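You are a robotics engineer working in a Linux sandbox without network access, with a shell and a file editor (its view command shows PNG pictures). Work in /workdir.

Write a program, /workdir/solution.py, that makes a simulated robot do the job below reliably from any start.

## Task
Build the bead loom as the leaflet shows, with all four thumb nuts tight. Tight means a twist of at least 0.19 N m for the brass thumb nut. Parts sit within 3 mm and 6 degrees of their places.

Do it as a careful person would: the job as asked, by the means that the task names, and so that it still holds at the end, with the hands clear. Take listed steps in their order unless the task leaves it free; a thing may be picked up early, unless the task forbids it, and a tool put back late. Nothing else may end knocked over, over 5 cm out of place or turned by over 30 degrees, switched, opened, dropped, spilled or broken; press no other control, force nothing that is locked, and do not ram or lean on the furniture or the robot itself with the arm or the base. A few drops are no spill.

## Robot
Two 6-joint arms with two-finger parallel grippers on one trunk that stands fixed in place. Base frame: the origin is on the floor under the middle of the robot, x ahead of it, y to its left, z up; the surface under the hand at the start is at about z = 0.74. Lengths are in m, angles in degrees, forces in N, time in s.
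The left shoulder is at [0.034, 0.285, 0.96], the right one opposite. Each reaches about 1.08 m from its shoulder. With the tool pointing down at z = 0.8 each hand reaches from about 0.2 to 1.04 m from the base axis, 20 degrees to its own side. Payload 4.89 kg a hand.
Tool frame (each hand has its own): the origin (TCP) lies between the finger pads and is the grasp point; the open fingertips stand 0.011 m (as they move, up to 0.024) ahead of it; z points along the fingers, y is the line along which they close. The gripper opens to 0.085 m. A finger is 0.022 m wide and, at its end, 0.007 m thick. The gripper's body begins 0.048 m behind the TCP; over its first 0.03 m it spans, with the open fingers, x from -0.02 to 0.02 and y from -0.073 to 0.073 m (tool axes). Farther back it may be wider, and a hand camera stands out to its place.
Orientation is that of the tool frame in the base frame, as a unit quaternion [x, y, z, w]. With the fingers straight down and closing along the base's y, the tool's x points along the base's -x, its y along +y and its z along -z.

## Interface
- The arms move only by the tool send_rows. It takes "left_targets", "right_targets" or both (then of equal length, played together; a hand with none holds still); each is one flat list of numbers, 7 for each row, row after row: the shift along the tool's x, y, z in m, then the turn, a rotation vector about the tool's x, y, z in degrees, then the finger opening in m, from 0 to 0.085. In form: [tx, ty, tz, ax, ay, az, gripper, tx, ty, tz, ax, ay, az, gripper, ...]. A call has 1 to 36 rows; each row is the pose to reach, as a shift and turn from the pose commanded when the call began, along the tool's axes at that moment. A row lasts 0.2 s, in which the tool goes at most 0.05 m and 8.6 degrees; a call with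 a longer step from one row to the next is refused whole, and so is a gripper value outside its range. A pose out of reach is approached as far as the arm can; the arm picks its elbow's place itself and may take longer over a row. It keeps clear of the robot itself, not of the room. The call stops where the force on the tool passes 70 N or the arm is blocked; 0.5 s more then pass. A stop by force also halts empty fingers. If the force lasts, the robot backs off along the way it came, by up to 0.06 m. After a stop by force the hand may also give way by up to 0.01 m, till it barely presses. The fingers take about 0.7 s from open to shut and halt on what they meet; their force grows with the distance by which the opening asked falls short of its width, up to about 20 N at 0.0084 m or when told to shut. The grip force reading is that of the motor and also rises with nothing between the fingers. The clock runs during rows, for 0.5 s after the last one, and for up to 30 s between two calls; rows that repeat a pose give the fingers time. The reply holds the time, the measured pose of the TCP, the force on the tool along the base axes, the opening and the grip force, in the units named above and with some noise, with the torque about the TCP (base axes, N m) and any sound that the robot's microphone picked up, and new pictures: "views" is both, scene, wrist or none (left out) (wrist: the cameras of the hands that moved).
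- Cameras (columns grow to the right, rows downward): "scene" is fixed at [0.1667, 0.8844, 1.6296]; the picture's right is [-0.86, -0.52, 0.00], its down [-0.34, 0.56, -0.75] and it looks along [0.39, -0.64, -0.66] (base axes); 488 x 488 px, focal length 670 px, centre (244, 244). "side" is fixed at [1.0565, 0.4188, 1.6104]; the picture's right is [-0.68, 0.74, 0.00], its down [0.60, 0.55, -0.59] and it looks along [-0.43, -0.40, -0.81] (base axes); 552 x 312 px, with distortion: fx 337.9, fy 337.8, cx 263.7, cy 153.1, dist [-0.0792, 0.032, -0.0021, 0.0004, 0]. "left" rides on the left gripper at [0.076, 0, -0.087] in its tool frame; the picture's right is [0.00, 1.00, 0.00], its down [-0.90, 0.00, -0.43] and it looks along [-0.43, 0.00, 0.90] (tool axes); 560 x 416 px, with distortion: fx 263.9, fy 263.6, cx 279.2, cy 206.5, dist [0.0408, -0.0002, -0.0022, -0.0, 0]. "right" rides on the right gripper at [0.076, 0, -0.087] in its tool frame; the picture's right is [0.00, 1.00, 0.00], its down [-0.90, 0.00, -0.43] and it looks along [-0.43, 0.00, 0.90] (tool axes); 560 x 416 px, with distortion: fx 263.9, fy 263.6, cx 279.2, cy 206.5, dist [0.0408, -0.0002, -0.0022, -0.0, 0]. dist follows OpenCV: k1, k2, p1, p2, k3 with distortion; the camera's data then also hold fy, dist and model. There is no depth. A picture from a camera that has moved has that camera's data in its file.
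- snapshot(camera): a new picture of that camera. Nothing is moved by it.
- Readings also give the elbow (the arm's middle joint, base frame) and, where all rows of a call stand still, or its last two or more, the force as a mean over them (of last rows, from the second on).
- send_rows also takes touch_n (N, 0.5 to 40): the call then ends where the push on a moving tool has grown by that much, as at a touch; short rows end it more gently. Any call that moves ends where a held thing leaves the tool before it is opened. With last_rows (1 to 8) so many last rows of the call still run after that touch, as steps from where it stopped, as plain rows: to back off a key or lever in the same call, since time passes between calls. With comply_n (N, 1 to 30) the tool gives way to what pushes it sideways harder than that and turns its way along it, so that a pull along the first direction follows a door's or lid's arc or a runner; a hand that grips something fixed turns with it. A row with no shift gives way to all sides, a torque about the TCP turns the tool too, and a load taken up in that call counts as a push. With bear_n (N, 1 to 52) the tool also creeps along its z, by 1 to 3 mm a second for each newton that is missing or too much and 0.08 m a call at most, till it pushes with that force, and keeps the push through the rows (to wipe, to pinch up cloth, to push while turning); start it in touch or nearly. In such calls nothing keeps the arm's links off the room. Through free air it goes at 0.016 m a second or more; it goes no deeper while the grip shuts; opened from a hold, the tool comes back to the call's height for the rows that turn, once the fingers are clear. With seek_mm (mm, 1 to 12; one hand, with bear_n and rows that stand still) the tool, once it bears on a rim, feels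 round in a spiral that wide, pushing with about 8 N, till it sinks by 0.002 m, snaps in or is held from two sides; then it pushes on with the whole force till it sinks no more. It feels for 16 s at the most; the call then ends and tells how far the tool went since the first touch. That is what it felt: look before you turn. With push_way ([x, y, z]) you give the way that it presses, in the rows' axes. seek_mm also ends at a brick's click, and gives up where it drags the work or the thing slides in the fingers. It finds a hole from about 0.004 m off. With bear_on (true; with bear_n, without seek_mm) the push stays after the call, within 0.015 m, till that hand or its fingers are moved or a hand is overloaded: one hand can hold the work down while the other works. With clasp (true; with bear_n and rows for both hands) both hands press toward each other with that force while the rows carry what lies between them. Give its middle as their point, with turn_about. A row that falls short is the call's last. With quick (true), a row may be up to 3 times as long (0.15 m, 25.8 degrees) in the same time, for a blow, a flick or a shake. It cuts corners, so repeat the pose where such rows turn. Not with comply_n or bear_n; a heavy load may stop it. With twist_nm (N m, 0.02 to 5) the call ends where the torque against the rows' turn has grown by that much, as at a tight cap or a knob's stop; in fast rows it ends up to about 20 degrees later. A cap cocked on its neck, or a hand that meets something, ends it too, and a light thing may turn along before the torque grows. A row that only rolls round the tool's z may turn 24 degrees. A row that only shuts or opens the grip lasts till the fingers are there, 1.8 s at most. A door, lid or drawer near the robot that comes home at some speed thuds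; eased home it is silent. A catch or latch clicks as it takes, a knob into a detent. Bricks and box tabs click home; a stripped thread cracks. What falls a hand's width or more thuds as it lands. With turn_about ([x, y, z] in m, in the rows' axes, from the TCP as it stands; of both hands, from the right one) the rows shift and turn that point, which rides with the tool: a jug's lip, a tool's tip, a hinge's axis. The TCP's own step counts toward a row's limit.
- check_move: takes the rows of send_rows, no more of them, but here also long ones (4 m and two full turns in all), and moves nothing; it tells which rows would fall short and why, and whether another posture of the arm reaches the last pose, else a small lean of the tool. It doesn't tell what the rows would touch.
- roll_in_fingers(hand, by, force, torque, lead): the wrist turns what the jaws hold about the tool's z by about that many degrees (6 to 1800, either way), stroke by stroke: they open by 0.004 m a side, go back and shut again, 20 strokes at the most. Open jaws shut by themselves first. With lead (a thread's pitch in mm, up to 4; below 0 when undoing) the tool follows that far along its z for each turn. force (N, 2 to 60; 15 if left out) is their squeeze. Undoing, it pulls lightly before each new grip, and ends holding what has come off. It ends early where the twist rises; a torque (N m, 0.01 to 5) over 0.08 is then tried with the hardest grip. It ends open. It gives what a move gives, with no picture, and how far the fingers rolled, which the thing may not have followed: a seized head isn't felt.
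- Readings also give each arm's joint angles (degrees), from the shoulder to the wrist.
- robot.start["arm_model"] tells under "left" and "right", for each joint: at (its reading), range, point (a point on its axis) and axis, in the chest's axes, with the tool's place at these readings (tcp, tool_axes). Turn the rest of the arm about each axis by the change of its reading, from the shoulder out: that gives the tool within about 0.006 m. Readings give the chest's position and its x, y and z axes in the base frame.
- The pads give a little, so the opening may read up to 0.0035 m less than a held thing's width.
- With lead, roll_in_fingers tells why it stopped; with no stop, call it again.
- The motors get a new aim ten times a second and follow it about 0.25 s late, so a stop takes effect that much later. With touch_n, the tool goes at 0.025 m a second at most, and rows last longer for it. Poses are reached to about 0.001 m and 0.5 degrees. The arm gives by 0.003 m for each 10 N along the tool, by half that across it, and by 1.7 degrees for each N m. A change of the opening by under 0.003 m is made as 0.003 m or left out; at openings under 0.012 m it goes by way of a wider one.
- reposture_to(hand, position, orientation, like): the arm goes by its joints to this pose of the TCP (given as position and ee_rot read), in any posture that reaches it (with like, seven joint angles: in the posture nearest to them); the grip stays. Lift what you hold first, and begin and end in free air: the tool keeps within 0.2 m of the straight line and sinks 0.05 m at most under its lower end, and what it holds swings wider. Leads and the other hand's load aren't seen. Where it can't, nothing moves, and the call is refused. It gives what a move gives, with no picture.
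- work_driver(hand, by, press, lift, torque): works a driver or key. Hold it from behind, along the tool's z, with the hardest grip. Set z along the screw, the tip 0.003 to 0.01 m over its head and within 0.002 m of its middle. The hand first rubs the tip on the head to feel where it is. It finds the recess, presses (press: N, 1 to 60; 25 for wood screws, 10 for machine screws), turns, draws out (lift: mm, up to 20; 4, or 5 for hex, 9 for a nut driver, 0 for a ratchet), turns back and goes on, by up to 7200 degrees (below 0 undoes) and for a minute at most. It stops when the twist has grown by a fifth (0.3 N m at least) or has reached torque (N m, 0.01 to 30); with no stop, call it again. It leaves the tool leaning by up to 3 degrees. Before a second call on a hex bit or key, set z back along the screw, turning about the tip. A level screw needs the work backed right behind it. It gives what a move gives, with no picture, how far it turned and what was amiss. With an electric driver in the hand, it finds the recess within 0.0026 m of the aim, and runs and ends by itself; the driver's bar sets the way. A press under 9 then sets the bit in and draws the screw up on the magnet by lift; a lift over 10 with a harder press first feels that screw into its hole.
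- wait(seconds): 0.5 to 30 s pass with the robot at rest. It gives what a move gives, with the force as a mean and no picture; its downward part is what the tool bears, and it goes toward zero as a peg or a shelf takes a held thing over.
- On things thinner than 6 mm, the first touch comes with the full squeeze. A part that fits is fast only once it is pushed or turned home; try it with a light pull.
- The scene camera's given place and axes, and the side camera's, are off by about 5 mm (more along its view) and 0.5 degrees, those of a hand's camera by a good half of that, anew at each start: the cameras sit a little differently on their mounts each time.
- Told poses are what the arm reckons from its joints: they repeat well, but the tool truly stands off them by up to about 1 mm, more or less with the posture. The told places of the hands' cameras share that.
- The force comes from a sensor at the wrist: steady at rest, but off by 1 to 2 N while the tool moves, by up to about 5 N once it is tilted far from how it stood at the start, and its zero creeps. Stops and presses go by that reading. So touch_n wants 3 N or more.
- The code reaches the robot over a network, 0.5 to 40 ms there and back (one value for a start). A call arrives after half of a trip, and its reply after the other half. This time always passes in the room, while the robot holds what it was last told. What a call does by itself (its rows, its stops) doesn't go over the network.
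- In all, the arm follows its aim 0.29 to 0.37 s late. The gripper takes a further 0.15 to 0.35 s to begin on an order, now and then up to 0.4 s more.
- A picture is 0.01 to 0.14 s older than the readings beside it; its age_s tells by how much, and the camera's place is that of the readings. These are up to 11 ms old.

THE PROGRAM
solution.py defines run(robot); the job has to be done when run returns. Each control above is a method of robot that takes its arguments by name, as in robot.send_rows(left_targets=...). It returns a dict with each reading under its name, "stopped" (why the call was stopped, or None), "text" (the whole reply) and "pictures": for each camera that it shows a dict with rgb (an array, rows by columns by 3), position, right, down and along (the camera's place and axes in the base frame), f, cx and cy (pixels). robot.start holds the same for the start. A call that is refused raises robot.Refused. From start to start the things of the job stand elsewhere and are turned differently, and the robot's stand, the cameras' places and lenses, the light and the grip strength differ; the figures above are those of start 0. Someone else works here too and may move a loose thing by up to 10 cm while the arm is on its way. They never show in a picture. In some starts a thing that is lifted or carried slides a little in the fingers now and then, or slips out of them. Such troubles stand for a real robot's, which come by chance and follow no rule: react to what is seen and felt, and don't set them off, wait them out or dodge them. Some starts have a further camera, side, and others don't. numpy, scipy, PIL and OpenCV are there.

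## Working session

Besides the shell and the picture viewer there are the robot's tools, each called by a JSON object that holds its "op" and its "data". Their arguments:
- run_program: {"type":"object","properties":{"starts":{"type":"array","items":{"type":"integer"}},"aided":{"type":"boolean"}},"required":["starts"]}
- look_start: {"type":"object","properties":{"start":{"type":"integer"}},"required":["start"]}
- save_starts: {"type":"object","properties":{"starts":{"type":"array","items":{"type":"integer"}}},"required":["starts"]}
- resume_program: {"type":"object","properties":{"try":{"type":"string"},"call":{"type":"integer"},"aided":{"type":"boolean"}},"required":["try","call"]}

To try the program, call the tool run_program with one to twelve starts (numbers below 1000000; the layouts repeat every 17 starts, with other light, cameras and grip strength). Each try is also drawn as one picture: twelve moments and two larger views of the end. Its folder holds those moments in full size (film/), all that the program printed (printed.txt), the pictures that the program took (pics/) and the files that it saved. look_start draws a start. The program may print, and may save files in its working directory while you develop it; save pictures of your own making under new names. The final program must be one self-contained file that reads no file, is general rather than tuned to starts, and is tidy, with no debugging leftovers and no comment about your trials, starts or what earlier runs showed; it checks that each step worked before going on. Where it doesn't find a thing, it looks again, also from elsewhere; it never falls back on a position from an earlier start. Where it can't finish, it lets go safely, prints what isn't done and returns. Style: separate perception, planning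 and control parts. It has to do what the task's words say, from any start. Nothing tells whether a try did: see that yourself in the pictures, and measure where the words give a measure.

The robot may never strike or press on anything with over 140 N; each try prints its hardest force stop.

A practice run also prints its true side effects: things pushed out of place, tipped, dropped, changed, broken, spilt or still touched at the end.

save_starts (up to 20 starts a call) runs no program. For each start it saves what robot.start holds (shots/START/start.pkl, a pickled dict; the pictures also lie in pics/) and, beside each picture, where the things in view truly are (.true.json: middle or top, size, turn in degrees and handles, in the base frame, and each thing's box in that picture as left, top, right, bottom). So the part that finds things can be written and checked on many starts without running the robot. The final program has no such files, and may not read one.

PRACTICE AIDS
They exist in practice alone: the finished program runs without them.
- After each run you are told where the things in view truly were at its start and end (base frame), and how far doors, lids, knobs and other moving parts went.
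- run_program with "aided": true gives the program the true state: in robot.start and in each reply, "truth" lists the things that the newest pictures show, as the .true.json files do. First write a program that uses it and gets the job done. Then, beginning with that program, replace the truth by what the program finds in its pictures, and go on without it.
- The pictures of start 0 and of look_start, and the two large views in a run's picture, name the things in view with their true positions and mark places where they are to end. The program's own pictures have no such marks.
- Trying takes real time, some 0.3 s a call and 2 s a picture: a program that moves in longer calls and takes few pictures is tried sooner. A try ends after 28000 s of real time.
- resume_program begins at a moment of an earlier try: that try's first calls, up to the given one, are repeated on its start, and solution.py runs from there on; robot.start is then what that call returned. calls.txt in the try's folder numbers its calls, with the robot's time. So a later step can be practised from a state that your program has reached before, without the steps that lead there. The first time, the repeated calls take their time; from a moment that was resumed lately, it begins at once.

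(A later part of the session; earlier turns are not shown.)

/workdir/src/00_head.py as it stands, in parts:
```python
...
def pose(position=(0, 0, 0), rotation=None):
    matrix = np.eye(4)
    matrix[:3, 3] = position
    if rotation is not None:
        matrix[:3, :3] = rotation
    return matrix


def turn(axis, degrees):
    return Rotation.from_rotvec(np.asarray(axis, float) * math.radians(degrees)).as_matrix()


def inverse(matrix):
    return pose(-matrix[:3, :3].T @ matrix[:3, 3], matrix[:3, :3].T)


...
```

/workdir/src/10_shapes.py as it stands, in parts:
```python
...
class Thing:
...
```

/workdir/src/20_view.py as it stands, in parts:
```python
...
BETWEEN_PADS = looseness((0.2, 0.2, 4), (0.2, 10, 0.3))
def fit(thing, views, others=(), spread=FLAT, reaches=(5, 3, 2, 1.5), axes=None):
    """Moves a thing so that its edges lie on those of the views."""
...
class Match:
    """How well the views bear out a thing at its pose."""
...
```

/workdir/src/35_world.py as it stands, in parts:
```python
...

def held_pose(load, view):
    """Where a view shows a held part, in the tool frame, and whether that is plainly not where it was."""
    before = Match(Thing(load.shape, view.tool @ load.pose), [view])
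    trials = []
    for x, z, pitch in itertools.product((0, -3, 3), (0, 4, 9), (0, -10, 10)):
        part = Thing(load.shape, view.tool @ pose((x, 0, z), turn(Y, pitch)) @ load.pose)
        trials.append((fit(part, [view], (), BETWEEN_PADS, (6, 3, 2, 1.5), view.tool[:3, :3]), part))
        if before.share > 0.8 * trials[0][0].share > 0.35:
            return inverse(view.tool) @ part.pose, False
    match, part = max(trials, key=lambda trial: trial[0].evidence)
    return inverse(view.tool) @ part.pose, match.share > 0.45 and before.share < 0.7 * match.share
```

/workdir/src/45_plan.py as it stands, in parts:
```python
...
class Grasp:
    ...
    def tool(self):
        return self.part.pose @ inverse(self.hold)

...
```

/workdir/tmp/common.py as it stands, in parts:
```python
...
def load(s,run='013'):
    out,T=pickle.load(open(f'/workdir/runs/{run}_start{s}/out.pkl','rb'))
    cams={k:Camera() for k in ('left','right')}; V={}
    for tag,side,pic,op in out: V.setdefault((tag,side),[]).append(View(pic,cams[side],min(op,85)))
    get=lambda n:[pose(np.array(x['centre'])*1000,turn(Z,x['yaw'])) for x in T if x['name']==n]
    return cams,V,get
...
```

```bash
cd /workdir && python - <<'E'
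p='src/35_world.py'
s=open(p).read()
old=s[s.index("def held_pose"):]
new='''def held_pose(load, view):
    """Where a view shows a held part, in the tool frame, and whether that is plainly not where it was."""
    before = Match(Thing(load.shape, view.tool @ load.pose), [view])
    trials = []
    for x, z, pitch in itertools.product((0, -3, 3), (0, 4, 9), (0, -10, 10)):
        part = Thing(load.shape, view.tool @ pose((x, 0, z), turn(Y, pitch)) @ load.pose)
        match = fit(part, [view], (), BETWEEN_PADS, (6, 3, 2, 1.5), view.tool[:3, :3])
        trials.append((match.evidence * (0.88 if x else 1), match.share, inverse(view.tool) @ part.pose))
        if before.share > 0.8 * trials[0][1] > 0.35:
            return trials[-1][2], False
    _, share, seen = max(trials, key=lambda trial: trial[0])
    return seen, share > 0.45 and before.share < 0.7 * share
'''
open(p,'w').write(s.replace(old,new))
E
cat dev/drop.py; cat dev/log.py; cat build.sh
```

```text
# ---- development: injected drops
DROP_P, DROP_MAX, TUMBLE_P, DROP_SEED, FORCE_END = 0.35, 7, 0.1, 3, 0.0
def _setup(b):
    rng = np.random.default_rng(int(abs(b.robot.start['right_position'][1]) * 1e4) + int(np.asarray(b.robot.start['pictures']['left']['rgb']).sum() % 1000) + DROP_SEED)
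    D = dict(at=None, n=0)
    class Proxy:
        def __init__(self, arm): self.arm = arm
        def send_rows(self, **k):
            arm = self.arm; key = arm.side + '_targets'
            if arm.load is not None and D['at'] is not None and arm.asked_opening < arm.grasp.width - 5:
                D['at'] -= 1
                if D['at'] < 0:
                    D['at'] = None; rows = np.array(k[key]).reshape(-1, 7); i = int(rng.integers(len(rows)))
                    rows = np.vstack([rows, [rows[-1]] * 4])[:min(36, i + 4)]; rows[-4:-1, 6] = min(85, arm.grasp.width + 12) / 1000
                    rows = np.vstack([rows[-34:] if 0 else rows[:34], [rows[:34][-1]] * 2]); rows[-2:, 6] = arm.asked_opening / 1000
                    k[key] = rows.ravel().tolist(); L(f'DROP {arm.load.shape.name} row {i} of {len(rows)}')
            return b.robot.send_rows(**k)
    for arm in b.arms.values(): arm.robot = Proxy(arm)
    old = Builder.pick
    def pick(self, arm, grasp):
        D['at'] = None; old(self, arm, grasp)
        if D['n'] < DROP_MAX and grasp.part.tilt < 45 and rng.random() < DROP_P:
            D['n'] += 1
            if rng.random() < TUMBLE_P and grasp.part.shape not in BARS:
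                ends = [pose(spot + h * Z, facing(yaw, -60)) for spot in free_spots(self.world, grasp.part, [arm.side]) for yaw in (-120, -90, 90, 120) for h in (rng.uniform(55, 100),)]
                ends = [e for e in ends if workable(self.world, arm.side, e, arm.load) and clearance(hand_at(e, 85), self.world.things()) > 10]
                if ends:
                    e = ends[rng.integers(len(ends))]; self.travel(arm, e); L('TUMBLE', grasp.part.shape.name, e[:3, 3])
                    arm.grip(85); arm.load = None; raise Setback('tumbled', arm.tool[:3, 3])
            D['at'] = int(rng.choice([0, 0, 0, 1, 1, 1, 2, 2]))
    Builder.pick = pick
    plan = Builder.plan; seen = set(); full = dict(CLOSING_AXES)
    def forced(self, seat):
        if seat.shape is ROLLER and seat not in seen and rng.random() < FORCE_END: CLOSING_AXES[seat.shape] = full[seat.shape][-1:]; L('FORCE END')
        seen.add(seat)
        try: return plan(self, seat)
        finally: CLOSING_AXES.update(full)
    Builder.plan = forced


# ---- development wrapper (never part of the final program)
import pickle, resource, time, traceback
np.set_printoptions(precision=1, suppress=True, linewidth=200)
_F = open('log.txt', 'w'); _S = dict(b=None, T=None, t=0, n=0); _R = open('rec.pkl', 'wb')
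_TN = {'cheek': 'loom cheek', 'keeper': 'axle keeper', 'dish': 'bead dish', 'spring bar': 'spring bar', 'roller': 'warp roller', 'nut': 'brass thumb nut'}
def L(*a): print(f"[{_S['t']:5.0f} #{_S['n']}]", *a, file=_F, flush=True)
def _truth(name, near):
    T = [x for x in (_S['T'] or []) if x['name'] == _TN.get(name, name)]
    if not T: return None
    return min(T, key=lambda x: np.linalg.norm(np.array(x['centre']) * 1000 - near))
def _err(thing):
    x = _truth(thing.shape.name, thing.position)
    return '' if x is None else f"truth-est {np.array(x['centre']) * 1000 - thing.position} yaw {x['yaw']} tilt {x['tilt']}"
def _keep(tag, views, **k):
    pickle.dump((tag, _S['n'], [(v.side, {**v.picture, 'rgb': cv2.imencode('.png', v.rgb)[1]}, v.opening, v.camera.error.copy(), v.camera.bias.copy(), v.camera.cast.copy()) for v in views], _S['T'], k), _R); _R.flush()
def _wrap(cls, name):
    def deco(f):
        old = getattr(cls, name); setattr(cls, name, lambda self, *a, **k: f(old, self, *a, **k))
    return deco
@_wrap(Arm, 'send')
def _(old, self, poses, opening=None, look=False, **o):
    old(self, poses, opening, look, **o); r = self.reply; _S['t'] = r['time_s']; _S['n'] += 1
    if self.view is not None: self.view.side, self.view.picture = self.side, r['pictures'][self.side]
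    if r.get('truth') and self.view is not None: _S['T'] = r['truth']
    _S['g'] = max(_S.get('g', 0), r[self.side + '_grasp_force'])
    for line in r['text'].split('\n'):
        if 'sound' in line.lower() or 'heard' in line.lower(): L(' SOUND', line[:150])
    if self.stopped or _S.get('v'):
        w = _S['b'].world; p = place(self.tool, self.load.position) if self.load else self.tool[:3, 3]
        L('   .' if _S.get('v') else ' stop', place(inverse(w.base.pose), p) if w.base else p, f'yaw {yaw_of(self.tool):.1f} F', self.force, f'Tz {self.twist} w {self.opening:.1f}', (self.stopped or '').split(':', 1)[-1][:50])
def _state(w):
    return dict(table=w.table, base=w.base and w.base.pose.copy(), leaf=w.leaflet and w.leaflet.pose, trays=[(t.shape is BAR_TRAY, t.pose.copy()) for t in w.trays], mat=w.mat, ends=dict(w.table_ends),
                loose=[(p.shape.name, p.pose.copy()) for p in w.loose], filled=[SEATS.index(s) for s in w.filled])
@_wrap(Builder, 'survey')
def _(old, self):
    old(self); w = self.world
    L('survey', w.base.position, f'{heading(w.base.pose[:3, 0]):.1f}', 'bias', self.arms['right'].camera.bias, 'trays', len(w.trays), 'ends', *w.table_ends.values(), 'missing', [k.name for k in w.missing().elements()])
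@_wrap(World, 'update_parts')
def _(old, self, views, spot, radius):
    before = _state(self); t = time.time(); old(self, views, spot, radius); _keep('inspect', views, spot=spot, radius=radius, before=before, after=_state(self))
    L(' inspect', spot[:2], radius, 'missing', [k.name for k in self.missing().elements()], f'{time.time() - t:.0f}s', *[f'| {p.shape.name} {p.position} tilt {p.tilt:.0f}' for p in self.loose if p.tilt > 25 and np.linalg.norm((p.position - spot)[:2]) < radius])
@_wrap(Builder, 'plan')
def _(old, self, seat):
    m = old(self, seat)
    if m is None: L('PLAN', SEATS.index(seat), 'in seat already'); return m
    g = m.grasp
    L(f'PLAN {SEATS.index(seat)} {g.part.shape.name} {m.side} {"seat" if m.seat else "mat"} cost {m.cost:.1f} lean {g.lean} w {g.width:.0f} open {g.opening:.0f} yaw {yaw_of(g.tool):.0f} tilt {g.part.tilt:.0f}->{Thing(g.part.shape, m.target).tilt:.0f} endlean {lean_of(m.target @ inverse(g.hold)):.0f} at', g.part.position, _err(g.part)); return m
@_wrap(World, 'still_there')
def _(old, self, part, view, earlier):
    p0 = part.pose.copy(); r = old(self, part, view, earlier); _keep('hover', [view], part=(part.shape.name, p0), ok=r, state=_state(self))
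    L(' hover', r, part.position - p0[:3, 3], f'{Match(part, [view], self.things(part)).share:.2f}'); return r
_held = held_pose
def held_pose(load, view):
    H, slid = _held(load, view); d = pose_twist(H @ inverse(load.pose)); _keep('held', [view], load=(load.shape.name, load.pose.copy()))
    L(' held', 'SLID' if slid else '', H[:3, 3] - load.position, f'pitch {math.degrees(d[4]):.1f}', '%.2f->%.2f' % tuple(Match(Thing(load.shape, view.tool @ p), [view]).share for p in (load.pose, H)), f'w {view.opening:.1f}', _err(Thing(load.shape, view.tool @ load.pose))); return H, slid
@_wrap(World, 'track_base')
def _(old, self, views, others=()):
    p0 = self.base.pose.copy(); r = old(self, views, others); d = gap_between(p0, self.base.pose)
    if not r or d[0] > .5 or d[1] > .3: L(' track', r, len(views), self.base.position - p0[:3, 3], f'{d[1]:.2f}', f'{Match(self.base, views, self.things(self.base) + list(others)).share:.2f}')
    if not r: _keep('track', views, state=_state(self))
    return r
@_wrap(Builder, 'insert')
def _(old, self, arm, seat, target):
    _S['v'] = 1; n = _S['n']
    try: h = old(self, arm, seat, target)
    finally: _S['v'] = 0
    L(f' inserted {h:.1f} in {_S["n"] - n} calls'); return h
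@_wrap(Builder, 'screw_down')
def _(old, self, arm, seat, height):
    _S['v'] = 1; n = _S['n']
    try: t = old(self, arm, seat, height)
    finally: _S['v'] = 0
    L(f' twist {t:.3f} in {_S["n"] - n} calls, grip', _S['g']); _S['g'] = 0; return t
@_wrap(World, 'is_home')
def _(old, self, seat, views):
    r = old(self, seat, views); _keep('seated', views, seat=SEATS.index(seat), state=_state(self))
    part = self.seated(seat); share = fit(part, views, self.things(seat), looseness((1, 1, 3), 2), (5, 3, 2, 1.5)).share
    L(' SEATED', SEATS.index(seat), r, f'{share:.2f}', np.array(self.misplacement(seat, part)), _err(self.seated(seat))); return r
@_wrap(World, 'doubtful_seats')
def _(old, self, views):
    r = old(self, views)
    if r: L(' DOUBT', [SEATS.index(s) for s in r])
    return r
_init = Setback.__init__
def _sb(self, reason, spot=None): _init(self, reason, spot); L('SETBACK', reason, spot)
Setback.__init__ = _sb
def run(robot):
    b = _S['b'] = Builder(robot); t = time.time()
    try: _setup(b) if '_setup' in globals() else None; b.build(); b.withdraw()
    except Exception: L(traceback.format_exc()); raise
    finally:
        L('END', len(b.world.filled), f'real {time.time() - t:.0f}s cpu {time.process_time():.0f}s mem {resource.getrusage(0).ru_maxrss // 1000}MB')
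#!/bin/bash
cat /workdir/src/*.py "$@" > /workdir/solution.py
```

```bash
cd /workdir && sed -i 's/= 0.35, 7, 0.1, 3, 0.0/= 0.3, 6, 0.1, 4, 0.0/' dev/drop.py && ./build.sh dev/log.py dev/drop.py && python -m pyflakes solution.py | head; cp -r src old/src_019
```

```text
python3.13: No module named pyflakes
```

{"op": "run_program", "data": {"starts": [17,18,19,20,23,24,26,27,30,32], "aided": true}}

```text
start 17: the program ran to its end; ended at 1959 s after 746 calls; force stops 0; side effects: none; picture: runs/019_start17/film.png
truly, at the start (base frame, m): loom base middle [0.734, -0.026, 0.783], turned -95.0 degrees; loom cheek middle [0.616, 0.213, 0.769], turned -77.0 degrees; axle keeper middle [0.595, 0.305, 0.753], turned -77.0 degrees; loom cheek middle [0.672, 0.226, 0.769], turned -77.0 degrees; axle keeper middle [0.651, 0.318, 0.753], turned -77.0 degrees; loom cheek middle [0.729, 0.239, 0.769], turned -77.0 degrees; axle keeper middle [0.708, 0.331, 0.753], turned -77.0 degrees; loom cheek middle [0.785, 0.252, 0.769], turned -77.0 degrees; axle keeper middle [0.764, 0.344, 0.753], turned -77.0 degrees; warp roller middle [0.756, -0.24, 0.762], turned -88.0 degrees; spring bar middle [0.591, -0.448, 0.747], turned -125.0 degrees; warp roller middle [0.758, -0.328, 0.762], turned -88.0 degrees; spring bar middle [0.713, -0.464, 0.747], turned 68.0 degrees; bead dish middle [0.642, -0.349, 0.755], turned 180.0 degrees; brass thumb nut middle [0.616, -0.251, 0.753], turned 92.0 degrees; brass thumb nut middle [0.617, -0.296, 0.753], turned 92.0 degrees
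truly, at the end (base frame, m): loom base middle [0.734, -0.027, 0.783], turned -95.0 degrees; loom cheek middle [0.764, -0.135, 0.782], turned -95.0 degrees; axle keeper middle [0.685, -0.128, 0.807], turned -95.0 degrees; loom cheek middle [0.684, -0.128, 0.782], turned -95.0 degrees; axle keeper middle [0.704, 0.082, 0.807], turned -96.0 degrees; loom cheek middle [0.783, 0.075, 0.782], turned -95.0 degrees; axle keeper middle [0.783, 0.075, 0.807], turned -95.0 degrees; loom cheek middle [0.704, 0.082, 0.782], turned -95.0 degrees; axle keeper middle [0.764, -0.135, 0.807], turned -95.0 degrees; warp roller middle [0.724, -0.15, 0.796], turned -95.0 degrees; spring bar middle [0.742, 0.059, 0.796], turned -95.0 degrees; warp roller middle [0.745, 0.097, 0.796], turned -95.0 degrees; spring bar middle [0.727, -0.113, 0.796], turned 85.0 degrees; bead dish middle [0.734, -0.026, 0.768], turned -95.0 degrees; brass thumb nut middle [0.684, -0.128, 0.822], turned -109.0 degrees; brass thumb nut middle [0.703, 0.082, 0.822], turned -144.0 degrees
Trying again: the spring bar slipped.
Trying again: the roller slipped.
Trying again: the keeper slipped.
Trying again: tumbled.
Trying again: the nut slipped.
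Trying again: the nut slipped.

start 18: the program ran to its end; ended at 1914 s after 732 calls; force stops 0; side effects: none; picture: runs/019_start18/film.png
truly, at the start (base frame, m): loom base middle [0.55, -0.069, 0.783], turned -98.0 degrees; loom cheek middle [0.467, 0.168, 0.769], turned -88.0 degrees; axle keeper middle [0.464, 0.262, 0.753], turned -88.0 degrees; loom cheek middle [0.525, 0.17, 0.769], turned -88.0 degrees; axle keeper middle [0.522, 0.264, 0.753], turned -88.0 degrees; loom cheek middle [0.583, 0.172, 0.769], turned -88.0 degrees; axle keeper middle [0.58, 0.266, 0.753], turned -88.0 degrees; loom cheek middle [0.641, 0.174, 0.769], turned -88.0 degrees; axle keeper middle [0.638, 0.268, 0.753], turned -88.0 degrees; warp roller middle [0.647, -0.279, 0.758], turned 95.0 degrees; spring bar middle [0.605, -0.335, 0.757], turned -100.0 degrees; warp roller middle [0.61, -0.386, 0.762], turned -90.0 degrees; spring bar middle [0.659, -0.472, 0.759], turned 178.0 degrees; bead dish middle [0.494, -0.425, 0.755], turned 0.0 degrees; brass thumb nut middle [0.511, -0.494, 0.747], turned -150.0 degrees; brass thumb nut middle [0.611, -0.446, 0.753], turned 117.0 degrees
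truly, at the end (base frame, m): loom base middle [0.55, -0.069, 0.783], turned -98.0 degrees; loom cheek middle [0.495, -0.167, 0.782], turned -99.0 degrees; axle keeper middle [0.495, -0.167, 0.807], turned -98.0 degrees; loom cheek middle [0.525, 0.041, 0.782], turned -98.0 degrees; axle keeper middle [0.525, 0.041, 0.807], turned -98.0 degrees; loom cheek middle [0.574, -0.178, 0.782], turned -98.0 degrees; axle keeper middle [0.573, -0.178, 0.807], turned -98.0 degrees; loom cheek middle [0.604, 0.03, 0.782], turned -98.0 degrees; axle keeper middle [0.604, 0.029, 0.807], turned -99.0 degrees; warp roller middle [0.567, 0.054, 0.796], turned -98.0 degrees; spring bar middle [0.562, 0.017, 0.796], turned -98.0 degrees; warp roller middle [0.531, -0.191, 0.796], turned -98.0 degrees; spring bar middle [0.537, -0.154, 0.796], turned 81.0 degrees; bead dish middle [0.55, -0.069, 0.768], turned 82.0 degrees; brass thumb nut middle [0.525, 0.041, 0.822], turned -95.0 degrees; brass thumb nut middle [0.495, -0.167, 0.822], turned 179.0 degrees
Trying again: the cheek slipped.
Trying again: the cheek slipped.
Trying again: the cheek slipped.
Trying again: the dish slipped.
Trying again: the roller slipped.
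Trying again: the roller slipped.
Trying again: the keeper has moved.

start 19: the program ran to its end; ended at 2343 s after 839 calls; force stops 0; side effects: none; picture: runs/019_start19/film.png
truly, at the start (base frame, m): loom base middle [0.728, -0.069, 0.783], turned -92.0 degrees; loom cheek middle [0.667, 0.21, 0.769], turned -92.0 degrees; axle keeper middle [0.669, 0.304, 0.753], turned -92.0 degrees; loom cheek middle [0.725, 0.208, 0.769], turned -92.0 degrees; axle keeper middle [0.727, 0.302, 0.753], turned -92.0 degrees; loom cheek middle [0.783, 0.207, 0.769], turned -92.0 degrees; axle keeper middle [0.785, 0.301, 0.753], turned -92.0 degrees; loom cheek middle [0.841, 0.205, 0.769], turned -92.0 degrees; axle keeper middle [0.843, 0.299, 0.753], turned -92.0 degrees; warp roller middle [0.79, -0.291, 0.758], turned 90.0 degrees; spring bar middle [0.76, -0.346, 0.762], turned -101.0 degrees; warp roller middle [0.641, -0.537, 0.751], turned -106.0 degrees; spring bar middle [0.74, -0.487, 0.757], turned -7.0 degrees; bead dish middle [0.644, -0.394, 0.755], turned -20.0 degrees; brass thumb nut middle [0.63, -0.282, 0.753], turned 79.0 degrees; brass thumb nut middle [0.744, -0.395, 0.753], turned 146.0 degrees
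truly, at the end (base frame, m): loom base middle [0.711, -0.069, 0.783], turned -99.0 degrees; loom cheek middle [0.733, -0.179, 0.782], turned -99.0 degrees; axle keeper middle [0.654, -0.166, 0.807], turned -99.0 degrees; loom cheek middle [0.654, -0.166, 0.782], turned -100.0 degrees; axle keeper middle [0.733, -0.179, 0.807], turned -99.0 degrees; loom cheek middle [0.767, 0.028, 0.782], turned -99.0 degrees; axle keeper middle [0.767, 0.028, 0.807], turned -99.0 degrees; loom cheek middle [0.689, 0.041, 0.782], turned -99.0 degrees; axle keeper middle [0.689, 0.041, 0.807], turned -99.0 degrees; warp roller middle [0.692, -0.192, 0.796], turned 81.0 degrees; spring bar middle [0.725, 0.015, 0.796], turned -99.0 degrees; warp roller middle [0.73, 0.053, 0.796], turned -100.0 degrees; spring bar middle [0.697, -0.153, 0.796], turned -99.0 degrees; bead dish middle [0.711, -0.069, 0.768], turned -99.0 degrees; brass thumb nut middle [0.654, -0.166, 0.822], turned -168.0 degrees; brass thumb nut middle [0.688, 0.041, 0.822], turned -87.0 degrees
Trying again: the cheek slipped.
Trying again: the cheek slipped.
Trying again: the spring bar slipped.
Trying again: the spring bar slipped.
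Trying again: the spring bar slipped.
Trying again: the base has moved.
Trying again: the keeper slipped.
Trying again: the keeper slipped.
Trying again: there is no keeper to take where one was seen.

start 20: the program ran to its end; ended at 1775 s after 687 calls; force stops 0; side effects: none; picture: runs/019_start20/film.png
truly, at the start (base frame, m): loom base middle [0.763, -0.137, 0.783], turned -88.0 degrees; loom cheek middle [0.64, 0.135, 0.769], turned -83.0 degrees; axle keeper middle [0.629, 0.229, 0.753], turned -83.0 degrees; loom cheek middle [0.698, 0.142, 0.769], turned -83.0 degrees; axle keeper middle [0.687, 0.236, 0.753], turned -83.0 degrees; loom cheek middle [0.756, 0.149, 0.769], turned -83.0 degrees; axle keeper middle [0.744, 0.243, 0.753], turned -83.0 degrees; loom cheek middle [0.813, 0.156, 0.769], turned -83.0 degrees; axle keeper middle [0.802, 0.25, 0.753], turned -83.0 degrees; warp roller middle [0.765, -0.341, 0.762], turned -91.0 degrees; spring bar middle [0.764, -0.385, 0.762], turned -91.0 degrees; warp roller middle [0.764, -0.429, 0.762], turned -91.0 degrees; spring bar middle [0.738, -0.482, 0.753], turned 118.0 degrees; bead dish middle [0.647, -0.467, 0.755], turned -1.0 degrees; brass thumb nut middle [0.61, -0.54, 0.747], turned 30.0 degrees; brass thumb nut middle [0.624, -0.391, 0.753], turned 89.0 degrees
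truly, at the end (base frame, m): loom base middle [0.763, -0.138, 0.783], turned -88.0 degrees; loom cheek middle [0.727, -0.244, 0.782], turned -88.0 degrees; axle keeper middle [0.806, -0.242, 0.807], turned -88.0 degrees; loom cheek middle [0.807, -0.242, 0.782], turned -88.0 degrees; axle keeper middle [0.72, -0.034, 0.807], turned -88.0 degrees; loom cheek middle [0.8, -0.031, 0.782], turned -88.0 degrees; axle keeper middle [0.8, -0.031, 0.807], turned -88.0 degrees; loom cheek middle [0.72, -0.034, 0.782], turned -88.0 degrees; axle keeper middle [0.727, -0.244, 0.807], turned -88.0 degrees; warp roller middle [0.767, -0.262, 0.796], turned -88.0 degrees; spring bar middle [0.767, -0.224, 0.796], turned -88.0 degrees; warp roller middle [0.759, -0.013, 0.796], turned -88.0 degrees; spring bar middle [0.76, -0.051, 0.796], turned 92.0 degrees; bead dish middle [0.764, -0.138, 0.768], turned -88.0 degrees; brass thumb nut middle [0.72, -0.034, 0.822], turned -136.0 degrees; brass thumb nut middle [0.8, -0.031, 0.822], turned -138.0 degrees
Trying again: the cheek slipped.
Trying again: the cheek slipped.
Trying again: the dish slipped.
Trying again: the dish slipped.
Trying again: the spring bar slipped.
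Trying again: the roller slipped.

start 23: the program ran to its end; ended at 2034 s after 781 calls; force stops 0; side effects: none; picture: runs/019_start23/film.png
truly, at the start (base frame, m): loom base middle [0.652, -0.059, 0.783], turned -97.0 degrees; loom cheek middle [0.543, 0.179, 0.769], turned -89.0 degrees; axle keeper middle [0.542, 0.273, 0.753], turned -89.0 degrees; loom cheek middle [0.601, 0.179, 0.769], turned -89.0 degrees; axle keeper middle [0.6, 0.273, 0.753], turned -89.0 degrees; loom cheek middle [0.659, 0.18, 0.769], turned -89.0 degrees; axle keeper middle [0.658, 0.274, 0.753], turned -89.0 degrees; loom cheek middle [0.717, 0.18, 0.769], turned -89.0 degrees; axle keeper middle [0.716, 0.274, 0.753], turned -89.0 degrees; warp roller middle [0.743, -0.272, 0.763], turned 81.0 degrees; spring bar middle [0.693, -0.342, 0.762], turned -90.0 degrees; warp roller middle [0.704, -0.495, 0.758], turned 16.0 degrees; spring bar middle [0.664, -0.468, 0.759], turned 175.0 degrees; bead dish middle [0.577, -0.425, 0.755], turned 0.0 degrees; brass thumb nut middle [0.579, -0.49, 0.747], turned 162.0 degrees; brass thumb nut middle [0.557, -0.368, 0.753], turned -169.0 degrees
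truly, at the end (base frame, m): loom base middle [0.651, -0.059, 0.783], turned -98.0 degrees; loom cheek middle [0.597, -0.158, 0.782], turned -98.0 degrees; axle keeper middle [0.625, 0.05, 0.807], turned -98.0 degrees; loom cheek middle [0.625, 0.05, 0.782], turned 83.0 degrees; axle keeper middle [0.598, -0.158, 0.807], turned -98.0 degrees; loom cheek middle [0.676, -0.169, 0.782], turned -98.0 degrees; axle keeper middle [0.676, -0.169, 0.807], turned -98.0 degrees; loom cheek middle [0.704, 0.039, 0.782], turned -98.0 degrees; axle keeper middle [0.705, 0.04, 0.807], turned -97.0 degrees; warp roller middle [0.667, 0.063, 0.796], turned 83.0 degrees; spring bar middle [0.64, -0.145, 0.796], turned -98.0 degrees; warp roller middle [0.635, -0.183, 0.796], turned 83.0 degrees; spring bar middle [0.661, 0.026, 0.796], turned 83.0 degrees; bead dish middle [0.651, -0.059, 0.768], turned 82.0 degrees; brass thumb nut middle [0.625, 0.05, 0.822], turned 19.0 degrees; brass thumb nut middle [0.597, -0.158, 0.822], turned -31.0 degrees
Trying again: the cheek slipped.
Trying again: the cheek slipped.
Trying again: the cheek slipped.
Trying again: the dish slipped.
Trying again: the dish has moved.
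Trying again: the dish slipped.
Trying again: the spring bar slipped.

start 24: the program ran to its end; ended at 2193 s after 799 calls; force stops 0; side effects: none; picture: runs/019_start24/film.png
truly, at the start (base frame, m): loom base middle [0.757, -0.06, 0.783], turned -79.0 degrees; loom cheek middle [0.637, 0.196, 0.769], turned -92.0 degrees; axle keeper middle [0.64, 0.29, 0.753], turned -92.0 degrees; loom cheek middle [0.695, 0.194, 0.769], turned -92.0 degrees; axle keeper middle [0.698, 0.288, 0.753], turned -92.0 degrees; loom cheek middle [0.753, 0.192, 0.769], turned -92.0 degrees; axle keeper middle [0.756, 0.286, 0.753], turned -92.0 degrees; loom cheek middle [0.811, 0.191, 0.769], turned -92.0 degrees; axle keeper middle [0.814, 0.285, 0.753], turned -92.0 degrees; warp roller middle [0.771, -0.294, 0.759], turned 126.0 degrees; spring bar middle [0.753, -0.346, 0.762], turned -92.0 degrees; warp roller middle [0.751, -0.39, 0.762], turned -92.0 degrees; spring bar middle [0.787, -0.51, 0.747], turned 108.0 degrees; bead dish middle [0.634, -0.424, 0.755], turned -2.0 degrees; brass thumb nut middle [0.615, -0.303, 0.753], turned 88.0 degrees; brass thumb nut middle [0.625, -0.486, 0.748], turned -151.0 degrees
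truly, at the end (base frame, m): loom base middle [0.756, -0.06, 0.783], turned -79.0 degrees; loom cheek middle [0.737, -0.171, 0.782], turned -79.0 degrees; axle keeper middle [0.696, 0.035, 0.807], turned -79.0 degrees; loom cheek middle [0.816, -0.156, 0.782], turned -79.0 degrees; axle keeper middle [0.775, 0.051, 0.807], turned -79.0 degrees; loom cheek middle [0.775, 0.05, 0.782], turned -78.0 degrees; axle keeper middle [0.816, -0.156, 0.807], turned -79.0 degrees; loom cheek middle [0.697, 0.035, 0.782], turned -79.0 degrees; axle keeper middle [0.738, -0.171, 0.807], turned 98.0 degrees; warp roller middle [0.732, 0.061, 0.796], turned 101.0 degrees; spring bar middle [0.739, 0.024, 0.796], turned -79.0 degrees; warp roller middle [0.779, -0.182, 0.796], turned -79.0 degrees; spring bar middle [0.773, -0.145, 0.796], turned 101.0 degrees; bead dish middle [0.756, -0.061, 0.768], turned -78.0 degrees; brass thumb nut middle [0.737, -0.171, 0.822], turned -149.0 degrees; brass thumb nut middle [0.696, 0.035, 0.822], turned -104.0 degrees
Trying again: the cheek slipped.
Trying again: the cheek slipped.
Trying again: the cheek slipped.
Trying again: the spring bar slipped.
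Trying again: the fingers did not close on the spring bar.
Trying again: the fingers did not close on the spring bar.
Trying again: the fingers did not close on the spring bar.
Trying again: the keeper slipped.
Trying again: the keeper slipped.

start 26: the program ran to its end; ended at 2519 s after 542 calls; force stops 0; side effects: none; picture: runs/019_start26/film.png
truly, at the start (base frame, m): loom base middle [0.541, -0.058, 0.783], turned -71.0 degrees; loom cheek middle [0.457, 0.197, 0.769], turned -89.0 degrees; axle keeper middle [0.456, 0.291, 0.753], turned -89.0 degrees; loom cheek middle [0.515, 0.198, 0.769], turned -89.0 degrees; axle keeper middle [0.514, 0.292, 0.753], turned -89.0 degrees; loom cheek middle [0.573, 0.198, 0.769], turned -89.0 degrees; axle keeper middle [0.572, 0.292, 0.753], turned -89.0 degrees; loom cheek middle [0.631, 0.199, 0.769], turned -89.0 degrees; axle keeper middle [0.63, 0.293, 0.753], turned -89.0 degrees; warp roller middle [0.61, -0.298, 0.762], turned -90.0 degrees; spring bar middle [0.61, -0.342, 0.762], turned -90.0 degrees; warp roller middle [0.61, -0.386, 0.762], turned -90.0 degrees; spring bar middle [0.61, -0.508, 0.747], turned 61.0 degrees; bead dish middle [0.506, -0.421, 0.755], turned -4.0 degrees; brass thumb nut middle [0.47, -0.305, 0.753], turned 90.0 degrees; brass thumb nut middle [0.47, -0.35, 0.753], turned 90.0 degrees
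truly, at the end (base frame, m): loom base middle [0.541, -0.058, 0.783], turned -71.0 degrees; loom cheek middle [0.47, 0.028, 0.782], turned -72.0 degrees; axle keeper middle [0.456, 0.291, 0.753], turned -89.0 degrees; loom cheek middle [0.537, -0.171, 0.782], turned -71.0 degrees; axle keeper middle [0.514, 0.292, 0.753], turned -89.0 degrees; loom cheek middle [0.545, 0.054, 0.782], turned -72.0 degrees; axle keeper middle [0.572, 0.292, 0.753], turned -89.0 degrees; loom cheek middle [0.613, -0.145, 0.782], turned -71.0 degrees; axle keeper middle [0.63, 0.293, 0.753], turned -89.0 degrees; warp roller middle [0.605, -0.278, 0.762], turned 92.0 degrees; spring bar middle [0.569, -0.14, 0.796], turned -71.0 degrees; warp roller middle [0.609, -0.365, 0.762], turned -88.0 degrees; spring bar middle [0.607, -0.237, 0.747], turned 92.0 degrees; bead dish middle [0.542, -0.058, 0.768], turned -71.0 degrees; brass thumb nut middle [0.466, -0.289, 0.753], turned 92.0 degrees; brass thumb nut middle [0.468, -0.333, 0.753], turned 92.0 degrees
Trying again: the cheek slipped.
Trying again: the cheek slipped.
Trying again: the spring bar slipped.
Trying again: the spring bar slipped.
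Trying again: the fingers did not close on the spring bar.
Trying again: the fingers did not close on the spring bar.
Trying again: the fingers did not close on the spring bar.
Trying again: the fingers did not close on the spring bar.
Trying again: the fingers did not close on the spring bar.
Trying again: the fingers did not close on the spring bar.
Trying again: the fingers did not close on the spring bar.
Trying again: the fingers did not close on the spring bar.
Trying again: the fingers did not close on the spring bar.
Trying again: the fingers did not close on the spring bar.
Trying again: the fingers did not close on the spring bar.
Trying again: the fingers did not close on the spring bar.
Trying again: the fingers did not close on the spring bar.
Trying again: the fingers did not close on the spring bar.
Trying again: the fingers did not close on the spring bar.
Trying again: the fingers did not close on the spring bar.

start 27: the program ran to its end; ended at 2105 s after 815 calls; force stops 0; side effects: none; picture: runs/019_start27/film.png
truly, at the start (base frame, m): loom base middle [0.556, 0.024, 0.783], turned -84.0 degrees; loom cheek middle [0.421, 0.282, 0.769], turned -92.0 degrees; axle keeper middle [0.425, 0.375, 0.753], turned -92.0 degrees; loom cheek middle [0.479, 0.279, 0.769], turned -92.0 degrees; axle keeper middle [0.483, 0.373, 0.753], turned -92.0 degrees; loom cheek middle [0.537, 0.277, 0.769], turned -92.0 degrees; axle keeper middle [0.541, 0.371, 0.753], turned -92.0 degrees; loom cheek middle [0.595, 0.275, 0.769], turned -92.0 degrees; axle keeper middle [0.599, 0.369, 0.753], turned -92.0 degrees; warp roller middle [0.608, -0.201, 0.762], turned -94.0 degrees; spring bar middle [0.605, -0.245, 0.762], turned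 -94.0 degrees; warp roller middle [0.601, -0.289, 0.762], turned -94.0 degrees; spring bar middle [0.592, -0.409, 0.747], turned 55.0 degrees; bead dish middle [0.483, -0.319, 0.755], turned -4.0 degrees; brass thumb nut middle [0.5, -0.185, 0.753], turned -114.0 degrees; brass thumb nut middle [0.462, -0.259, 0.753], turned -4.0 degrees
truly, at the end (base frame, m): loom base middle [0.556, 0.022, 0.783], turned -84.0 degrees; loom cheek middle [0.506, 0.122, 0.782], turned 96.0 degrees; axle keeper middle [0.506, 0.122, 0.807], turned -84.0 degrees; loom cheek middle [0.585, 0.13, 0.782], turned -84.0 degrees; axle keeper middle [0.585, 0.131, 0.807], turned -84.0 degrees; loom cheek middle [0.528, -0.087, 0.782], turned -84.0 degrees; axle keeper middle [0.528, -0.087, 0.807], turned -84.0 degrees; loom cheek middle [0.607, -0.079, 0.782], turned -84.0 degrees; axle keeper middle [0.608, -0.079, 0.807], turned -84.0 degrees; warp roller middle [0.57, -0.102, 0.796], turned -84.0 degrees; spring bar middle [0.566, -0.064, 0.796], turned -84.0 degrees; warp roller middle [0.543, 0.145, 0.796], turned -84.0 degrees; spring bar middle [0.548, 0.107, 0.796], turned -84.0 degrees; bead dish middle [0.557, 0.022, 0.768], turned -84.0 degrees; brass thumb nut middle [0.585, 0.13, 0.822], turned -74.0 degrees; brass thumb nut middle [0.607, -0.079, 0.822], turned 126.0 degrees
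Trying again: the cheek slipped.
Trying again: tumbled.
Trying again: the cheek has moved.
Trying again: the cheek slipped.
Trying again: the dish is not home.
Trying again: the spring bar slipped.
Trying again: there is no nut to take where one was seen.
Trying again: the nut slipped.

start 30: the program ran to its end; ended at 2027 s after 754 calls; force stops 0; side effects: none; picture: runs/019_start30/film.png
truly, at the start (base frame, m): loom base middle [0.821, -0.056, 0.783], turned -93.0 degrees; loom cheek middle [0.67, 0.2, 0.769], turned -90.0 degrees; axle keeper middle [0.67, 0.294, 0.753], turned -90.0 degrees; loom cheek middle [0.728, 0.2, 0.769], turned -90.0 degrees; axle keeper middle [0.728, 0.294, 0.753], turned -90.0 degrees; loom cheek middle [0.786, 0.2, 0.769], turned -90.0 degrees; axle keeper middle [0.786, 0.294, 0.753], turned -90.0 degrees; loom cheek middle [0.844, 0.2, 0.769], turned -90.0 degrees; axle keeper middle [0.844, 0.294, 0.753], turned -90.0 degrees; warp roller middle [0.813, -0.279, 0.762], turned -96.0 degrees; spring bar middle [0.808, -0.323, 0.762], turned -96.0 degrees; warp roller middle [0.803, -0.367, 0.762], turned -96.0 degrees; spring bar middle [0.798, -0.411, 0.762], turned -96.0 degrees; bead dish middle [0.684, -0.393, 0.755], turned -6.0 degrees; brass thumb nut middle [0.673, -0.271, 0.753], turned 84.0 degrees; brass thumb nut middle [0.662, -0.452, 0.749], turned -56.0 degrees
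truly, at the end (base frame, m): loom base middle [0.821, -0.056, 0.783], turned -93.0 degrees; loom cheek middle [0.776, -0.158, 0.782], turned -93.0 degrees; axle keeper middle [0.856, -0.163, 0.807], turned -92.0 degrees; loom cheek middle [0.866, 0.047, 0.782], turned -93.0 degrees; axle keeper middle [0.786, 0.051, 0.807], turned -93.0 degrees; loom cheek middle [0.786, 0.051, 0.782], turned -92.0 degrees; axle keeper middle [0.777, -0.159, 0.807], turned -93.0 degrees; loom cheek middle [0.856, -0.163, 0.782], turned -93.0 degrees; axle keeper middle [0.866, 0.047, 0.807], turned -92.0 degrees; warp roller middle [0.815, -0.179, 0.796], turned -93.0 degrees; spring bar middle [0.817, -0.142, 0.796], turned -93.0 degrees; warp roller middle [0.827, 0.068, 0.796], turned -93.0 degrees; spring bar middle [0.825, 0.03, 0.796], turned -93.0 degrees; bead dish middle [0.821, -0.055, 0.768], turned 87.0 degrees; brass thumb nut middle [0.856, -0.162, 0.822], turned -152.0 degrees; brass thumb nut middle [0.786, 0.051, 0.822], turned 153.0 degrees
Trying again: the cheek slipped.
Trying again: the cheek slipped.
Trying again: the cheek slipped.
Trying again: there is no spring bar to take where one was seen.
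Trying again: the roller slipped.
Trying again: the keeper slipped.
Trying again: the nut slipped.

start 32: the program ran to its end; ended at 1830 s after 756 calls; force stops 0; side effects: none; picture: runs/019_start32/film.png
truly, at the start (base frame, m): loom base middle [0.661, -0.086, 0.783], turned -86.0 degrees; loom cheek middle [0.527, 0.175, 0.769], turned -95.0 degrees; axle keeper middle [0.536, 0.269, 0.753], turned -95.0 degrees; loom cheek middle [0.585, 0.17, 0.769], turned -95.0 degrees; axle keeper middle [0.593, 0.264, 0.753], turned -95.0 degrees; loom cheek middle [0.643, 0.165, 0.769], turned -95.0 degrees; axle keeper middle [0.651, 0.259, 0.753], turned -95.0 degrees; loom cheek middle [0.701, 0.16, 0.769], turned -95.0 degrees; axle keeper middle [0.709, 0.254, 0.753], turned -95.0 degrees; warp roller middle [0.71, -0.298, 0.762], turned -90.0 degrees; spring bar middle [0.71, -0.342, 0.762], turned -90.0 degrees; warp roller middle [0.71, -0.386, 0.762], turned -90.0 degrees; spring bar middle [0.71, -0.43, 0.762], turned -90.0 degrees; bead dish middle [0.594, -0.425, 0.755], turned 0.0 degrees; brass thumb nut middle [0.57, -0.305, 0.753], turned 90.0 degrees; brass thumb nut middle [0.57, -0.35, 0.753], turned 90.0 degrees
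truly, at the end (base frame, m): loom base middle [0.661, -0.086, 0.783], turned -87.0 degrees; loom cheek middle [0.614, 0.016, 0.782], turned -87.0 degrees; axle keeper middle [0.614, 0.016, 0.807], turned -87.0 degrees; loom cheek middle [0.694, 0.021, 0.782], turned -87.0 degrees; axle keeper middle [0.694, 0.021, 0.807], turned -87.0 degrees; loom cheek middle [0.627, -0.194, 0.782], turned -86.0 degrees; axle keeper middle [0.627, -0.194, 0.807], turned -86.0 degrees; loom cheek middle [0.707, -0.188, 0.782], turned -87.0 degrees; axle keeper middle [0.707, -0.188, 0.807], turned -84.0 degrees; warp roller middle [0.669, -0.21, 0.796], turned -87.0 degrees; spring bar middle [0.666, -0.172, 0.796], turned -86.0 degrees; warp roller middle [0.654, 0.037, 0.796], turned -87.0 degrees; spring bar middle [0.656, -0.001, 0.796], turned -87.0 degrees; bead dish middle [0.661, -0.087, 0.768], turned -87.0 degrees; brass thumb nut middle [0.707, -0.189, 0.822], turned 179.0 degrees; brass thumb nut middle [0.627, -0.194, 0.822], turned -152.0 degrees
Trying again: the spring bar slipped.
Trying again: the roller slipped.
Trying again: the keeper has moved.
Trying again: the keeper slipped.
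Trying again: the keeper slipped.
Trying again: the nut slipped.
```

```bash
cd /workdir && grep -v '   \.' runs/019_start26/log.txt | sed -n '/PLAN 6/,$p' | cut -c1-230 | head -90
```

```text
[  637 #206] PLAN 6 spring bar right seat cost 1.6 lean 0 w 14 open 28 yaw -30 tilt 0->0 endlean 0 at [ 610.2 -507.3  745.9] truth-est [-0.2 -0.7  1.1] yaw 61.0 tilt 169
[  650 #209]  hover True [ 0.3 -0.1 -0. ] 0.68
[  656 #211]  held  [ 0.  -0.4 -2.3] pitch 3.5 0.29->0.43 w 13.6 truth-est [-0.5 -0.6  1.2] yaw 61.0 tilt 168
[  658 #212] DROP spring bar row 1 of 7
[  660 #213] SETBACK the spring bar slipped [ 585.9 -374.5  871.6]
[  677 #220]  inspect [ 585.9 -374.5] 210 missing [] 94s | nut [ 534.6 -485.2  747.6] tilt 42
[  716 #223]  inspect [ 611.3 -507.1] 120 missing [] 3s | nut [ 534.6 -485.2  747.6] tilt 42
[  716 #223] PLAN 6 spring bar right seat cost 1.6 lean 0 w 14 open 28 yaw -30 tilt 0->0 endlean 0 at [ 611.8 -507.3  745.8] truth-est [-0.8 -0.7  1.2] yaw 60.0 tilt 169
[  728 #226]  hover True [ 0.2 -0.2  0. ] 0.68
[  733 #228]  held  [ 0.  -0.2 -0.9] pitch 1.6 0.38->0.41 w 13.6 truth-est [-0.2  0.   1.1] yaw 60.0 tilt 171
[  735 #229] DROP spring bar row 8 of 14
[  739 #230]  SOUND heard: thud
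[  739 #230] SETBACK the spring bar slipped [530.2 -65.3 870.3]
[  756 #237]  inspect [530.2 -65.3] 210 missing [] 20s
[  780 #240]  inspect [ 580.1 -257.7] 120 missing [] 30s
[  780 #240] PLAN 6 spring bar right seat cost 44.1 lean 0 w 14 open 28 yaw -0 tilt 0->0 endlean 0 at [ 580.8 -257.2  745.9] truth-est [-0.8  0.2  1.1] yaw 90.0 tilt 173
[  812 #243]  hover True [ 0. -0.  0.] 0.52
[  815 #244]  stop [-200.7   27.2   30.1] yaw 0.3 F [1.  0.1 1.4] Tz 0.02 w 27.6  the force on the tool changed by as much as was a
[  824 #247] SETBACK the fingers did not close on the spring bar [ 580.8 -257.3  745.9]
[  839 #252]  inspect [ 580.8 -257.3] 210 missing [] 31s
[  878 #255]  inspect [ 580.3 -254.6] 120 missing [] 29s
[  878 #255] PLAN 6 spring bar right mat cost 43.4 lean 0 w 64 open 78 yaw 90 tilt 0->0 endlean 0 at [ 580.8 -254.9  745.9] truth-est [-0.8 -0.1  1.1] yaw 90.0 tilt 164
[  906 #258]  hover True [-0.3  0.2  0. ] 0.50
[  915 #262] SETBACK the fingers did not close on the spring bar [ 580.5 -254.8  745.9]
[  927 #267]  inspect [ 580.5 -254.8] 210 missing [] 39s
[  966 #270]  inspect [ 581.9 -254.1] 120 missing [] 14s
[  966 #270] PLAN 6 spring bar right mat cost 43.5 lean 0 w 64 open 78 yaw -90 tilt 0->0 endlean 0 at [ 581.  -254.6  745.9] truth-est [-0.   0.6  1.1] yaw 90.0 tilt 169
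[  998 #274]  hover True [ 0.  -0.1  0. ] 0.44
[ 1004 #276]  stop [-198.3   25.2   35.1] yaw -89.7 F [-0.2  0.3  2.2] Tz -0.01 w 46.3  the held thing left the tool; the commanded pose 
[ 1007 #278] SETBACK the fingers did not close on the spring bar [ 581.  -254.7  745.9]
[ 1055 #296]  inspect [ 563.2 -366.3] 210 missing [] 38s | nut [ 534.5 -484.3  750.1] tilt 47
[ 1100 #300]  inspect [547.  245.1] 210 missing [] 6s
[ 1100 #300] survey [541.9 -58.4 739. ] 108.8 bias [ 0.1 -0.1 -1.1] trays 2 ends 835.0 725.0 missing []
[ 1119 #304]  inspect [ 581.  -254.7] 210 missing [] 30s
[ 1158 #307]  inspect [ 588.  -254.2] 120 missing [] 14s
[ 1158 #307] PLAN 6 spring bar right seat cost 43.4 lean 0 w 14 open 28 yaw 0 tilt 0->0 endlean 0 at [ 588.3 -254.4  745.8] truth-est [-1.3  0.4  1.2] yaw 90.0 tilt 169
[ 1190 #310]  hover True [-0.2 -0.2 -0. ] 0.47
[ 1203 #314] SETBACK the fingers did not close on the spring bar [ 588.1 -254.6  745.8]
[ 1218 #319]  inspect [ 588.1 -254.6] 210 missing [] 26s
[ 1258 #322]  inspect [ 588.  -251.6] 120 missing [] 12s
[ 1258 #322] PLAN 6 spring bar right mat cost 43.6 lean 0 w 64 open 78 yaw -90 tilt 0->0 endlean 0 at [ 587.8 -251.9  745.8] truth-est [ 0.2 -0.1  1.2] yaw 90.0 tilt 169
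[ 1290 #326]  hover True [ 0.1 -0.1  0. ] 0.42
[ 1296 #328]  stop [-198.    18.6   34.7] yaw -89.9 F [ 0.1 -0.2 -0.5] Tz -0.01 w 50.0  the held thing left the tool; the commanded pose 
[ 1300 #330] SETBACK the fingers did not close on the spring bar [ 587.9 -252.1  745.8]
[ 1312 #335]  inspect [ 587.9 -252.1] 210 missing [] 28s
[ 1351 #338]  inspect [ 592.3 -251.8] 120 missing [] 13s
[ 1351 #338] PLAN 6 spring bar right mat cost 43.4 lean 0 w 64 open 78 yaw -90 tilt 0->0 endlean 0 at [ 592.2 -252.   745.9] truth-est [-0.2  0.   1.1] yaw 90.0 tilt 169
[ 1377 #341]  hover True [ 0.1 -0.1  0. ] 0.43
[ 1383 #343]  stop [-199.6   14.    35.3] yaw -89.7 F [-0.6  0.2  1.9] Tz 0.0 w 44.8  the held thing left the tool; the commanded pose 
[ 1387 #345] SETBACK the fingers did not close on the spring bar [ 592.3 -252.1  745.9]
[ 1399 #350]  inspect [ 592.3 -252.1] 210 missing [] 31s
[ 1438 #353]  inspect [ 595.2 -251.7] 120 missing [] 11s
[ 1438 #353] PLAN 6 spring bar right mat cost 43.6 lean 0 w 64 open 78 yaw 90 tilt 0->0 endlean 0 at [ 594.9 -251.9  745.8] truth-est [ 0.1 -0.1  1.2] yaw 91.0 tilt 169
[ 1470 #357]  hover True [-0.3  0.1  0. ] 0.52
[ 1479 #361] SETBACK the fingers did not close on the spring bar [ 594.6 -251.8  745.8]
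[ 1491 #366]  inspect [ 594.6 -251.8] 210 missing [] 24s
[ 1530 #369]  inspect [ 596.7 -251.5] 120 missing [] 10s
[ 1530 #369] PLAN 6 spring bar right mat cost 43.8 lean 0 w 64 open 78 yaw -90 tilt 0->0 endlean 0 at [ 596.4 -252.1  745.9] truth-est [-0.4  0.1  1.1] yaw 91.0 tilt 169
[ 1560 #373]  hover True [ 0.1 -0.1  0. ] 0.51
[ 1566 #375]  stop [-201.     9.    34.6] yaw -89.6 F [1.  0.6 3.6] Tz -0.03 w 50.0  the held thing left the tool; the commanded pose 
[ 1570 #377] SETBACK the fingers did not close on the spring bar [ 596.5 -252.2  745.9]
[ 1617 #395]  inspect [ 564.1 -363.6] 210 missing [] 26s | nut [ 534.5 -485.2  747.1] tilt 39
[ 1659 #399]  inspect [547.  244.9] 210 missing [] 4s
[ 1659 #399] survey [541.9 -58.3 738.9] 108.7 bias [ 0.1 -0.1 -1.1] trays 2 ends 830.0 725.0 missing []
[ 1678 #403]  inspect [ 596.5 -252.2] 210 missing [] 23s
[ 1718 #406]  inspect [ 597.7 -251.1] 120 missing [] 10s
[ 1718 #406] PLAN 6 spring bar right seat cost 43.2 lean 0 w 14 open 28 yaw 1 tilt 0->0 endlean 0 at [ 597.7 -251.5  745.9] truth-est [0.3 0.5 1.1] yaw 91.0 tilt 169
[ 1745 #409]  hover True [ 0.3 -0.2  0. ] 0.40
[ 1748 #410]  stop [-201.2    9.    29.9] yaw 0.3 F [0.7 0.5 0.8] Tz 0.01 w 27.6  the force on the tool changed by as much as was a
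[ 1758 #413] SETBACK the fingers did not close on the spring bar [ 597.9 -251.7  745.9]
[ 1772 #418]  inspect [ 597.9 -251.7] 210 missing [] 26s
[ 1811 #421]  inspect [ 597.8 -248.9] 120 missing [] 11s
[ 1811 #421] PLAN 6 spring bar right mat cost 45.0 lean -15 w 64 open 78 yaw -90 tilt 0->0 endlean 15 at [ 596.7 -249.2  745.8] truth-est [0.3 0.2 1.2] yaw 90.0 tilt 169
[ 1839 #424]  hover True [ 0.2 -0.  -0. ] 0.40
[ 1849 #428] SETBACK the fingers did not close on the spring bar [ 596.9 -249.3  745.8]
[ 1861 #433]  inspect [ 596.9 -249.3] 210 missing [] 26s
[ 1900 #436]  inspect [ 603.4 -247.2] 120 missing [] 11s
[ 1900 #436] PLAN 6 spring bar right seat cost 38.9 lean 0 w 14 open 28 yaw 2 tilt 0->0 endlean 0 at [ 603.4 -247.4  745.9] truth-est [-0.4  0.4  1.1] yaw 92.0 tilt 169
[ 1926 #439]  hover True [ 0.4 -0.1  0. ] 0.44
[ 1929 #440]  stop [-195.8   11.9   29.6] yaw 2.4 F [1.4 0.1 1.2] Tz 0.01 w 28.0  the force on the tool changed by as much as was a
[ 1939 #443] SETBACK the fingers did not close on the spring bar [ 603.8 -247.5  745.9]
[ 1954 #448]  inspect [ 603.8 -247.5] 210 missing [] 23s
[ 1993 #451]  inspect [ 603.1 -244.6] 120 missing [] 13s
[ 1993 #451] PLAN 6 spring bar right mat cost 42.1 lean 0 w 64 open 78 yaw -88 tilt 0->0 endlean 0 at [ 603.2 -244.9  745.8] truth-est [-0.2 -0.1  1.2] yaw 92.0 tilt 169
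[ 2025 #455]  hover True [-0.1 -0.2  0. ] 0.40
[ 2031 #457]  stop [-196.6    1.2   34.7] yaw -88.3 F [0.9 0.3 0.2] Tz 0.0 w 50.0  the held thing left the tool; the commanded pose 
[ 2034 #459] SETBACK the fingers did not close on the spring bar [ 603.1 -245.   745.8]
[ 2046 #464]  inspect [ 603.1 -245. ] 210 missing [] 24s
[ 2085 #467]  inspect [ 607.  -244.5] 120 missing [] 12s
[ 2085 #467] PLAN 6 spring bar right seat cost 40.3 lean 0 w 14 open 28 yaw 2 tilt 0->0 endlean 0 at [ 606.9 -244.9  745.9] truth-est [ 0.1 -0.1  1.1] yaw 92.0 tilt 169
```

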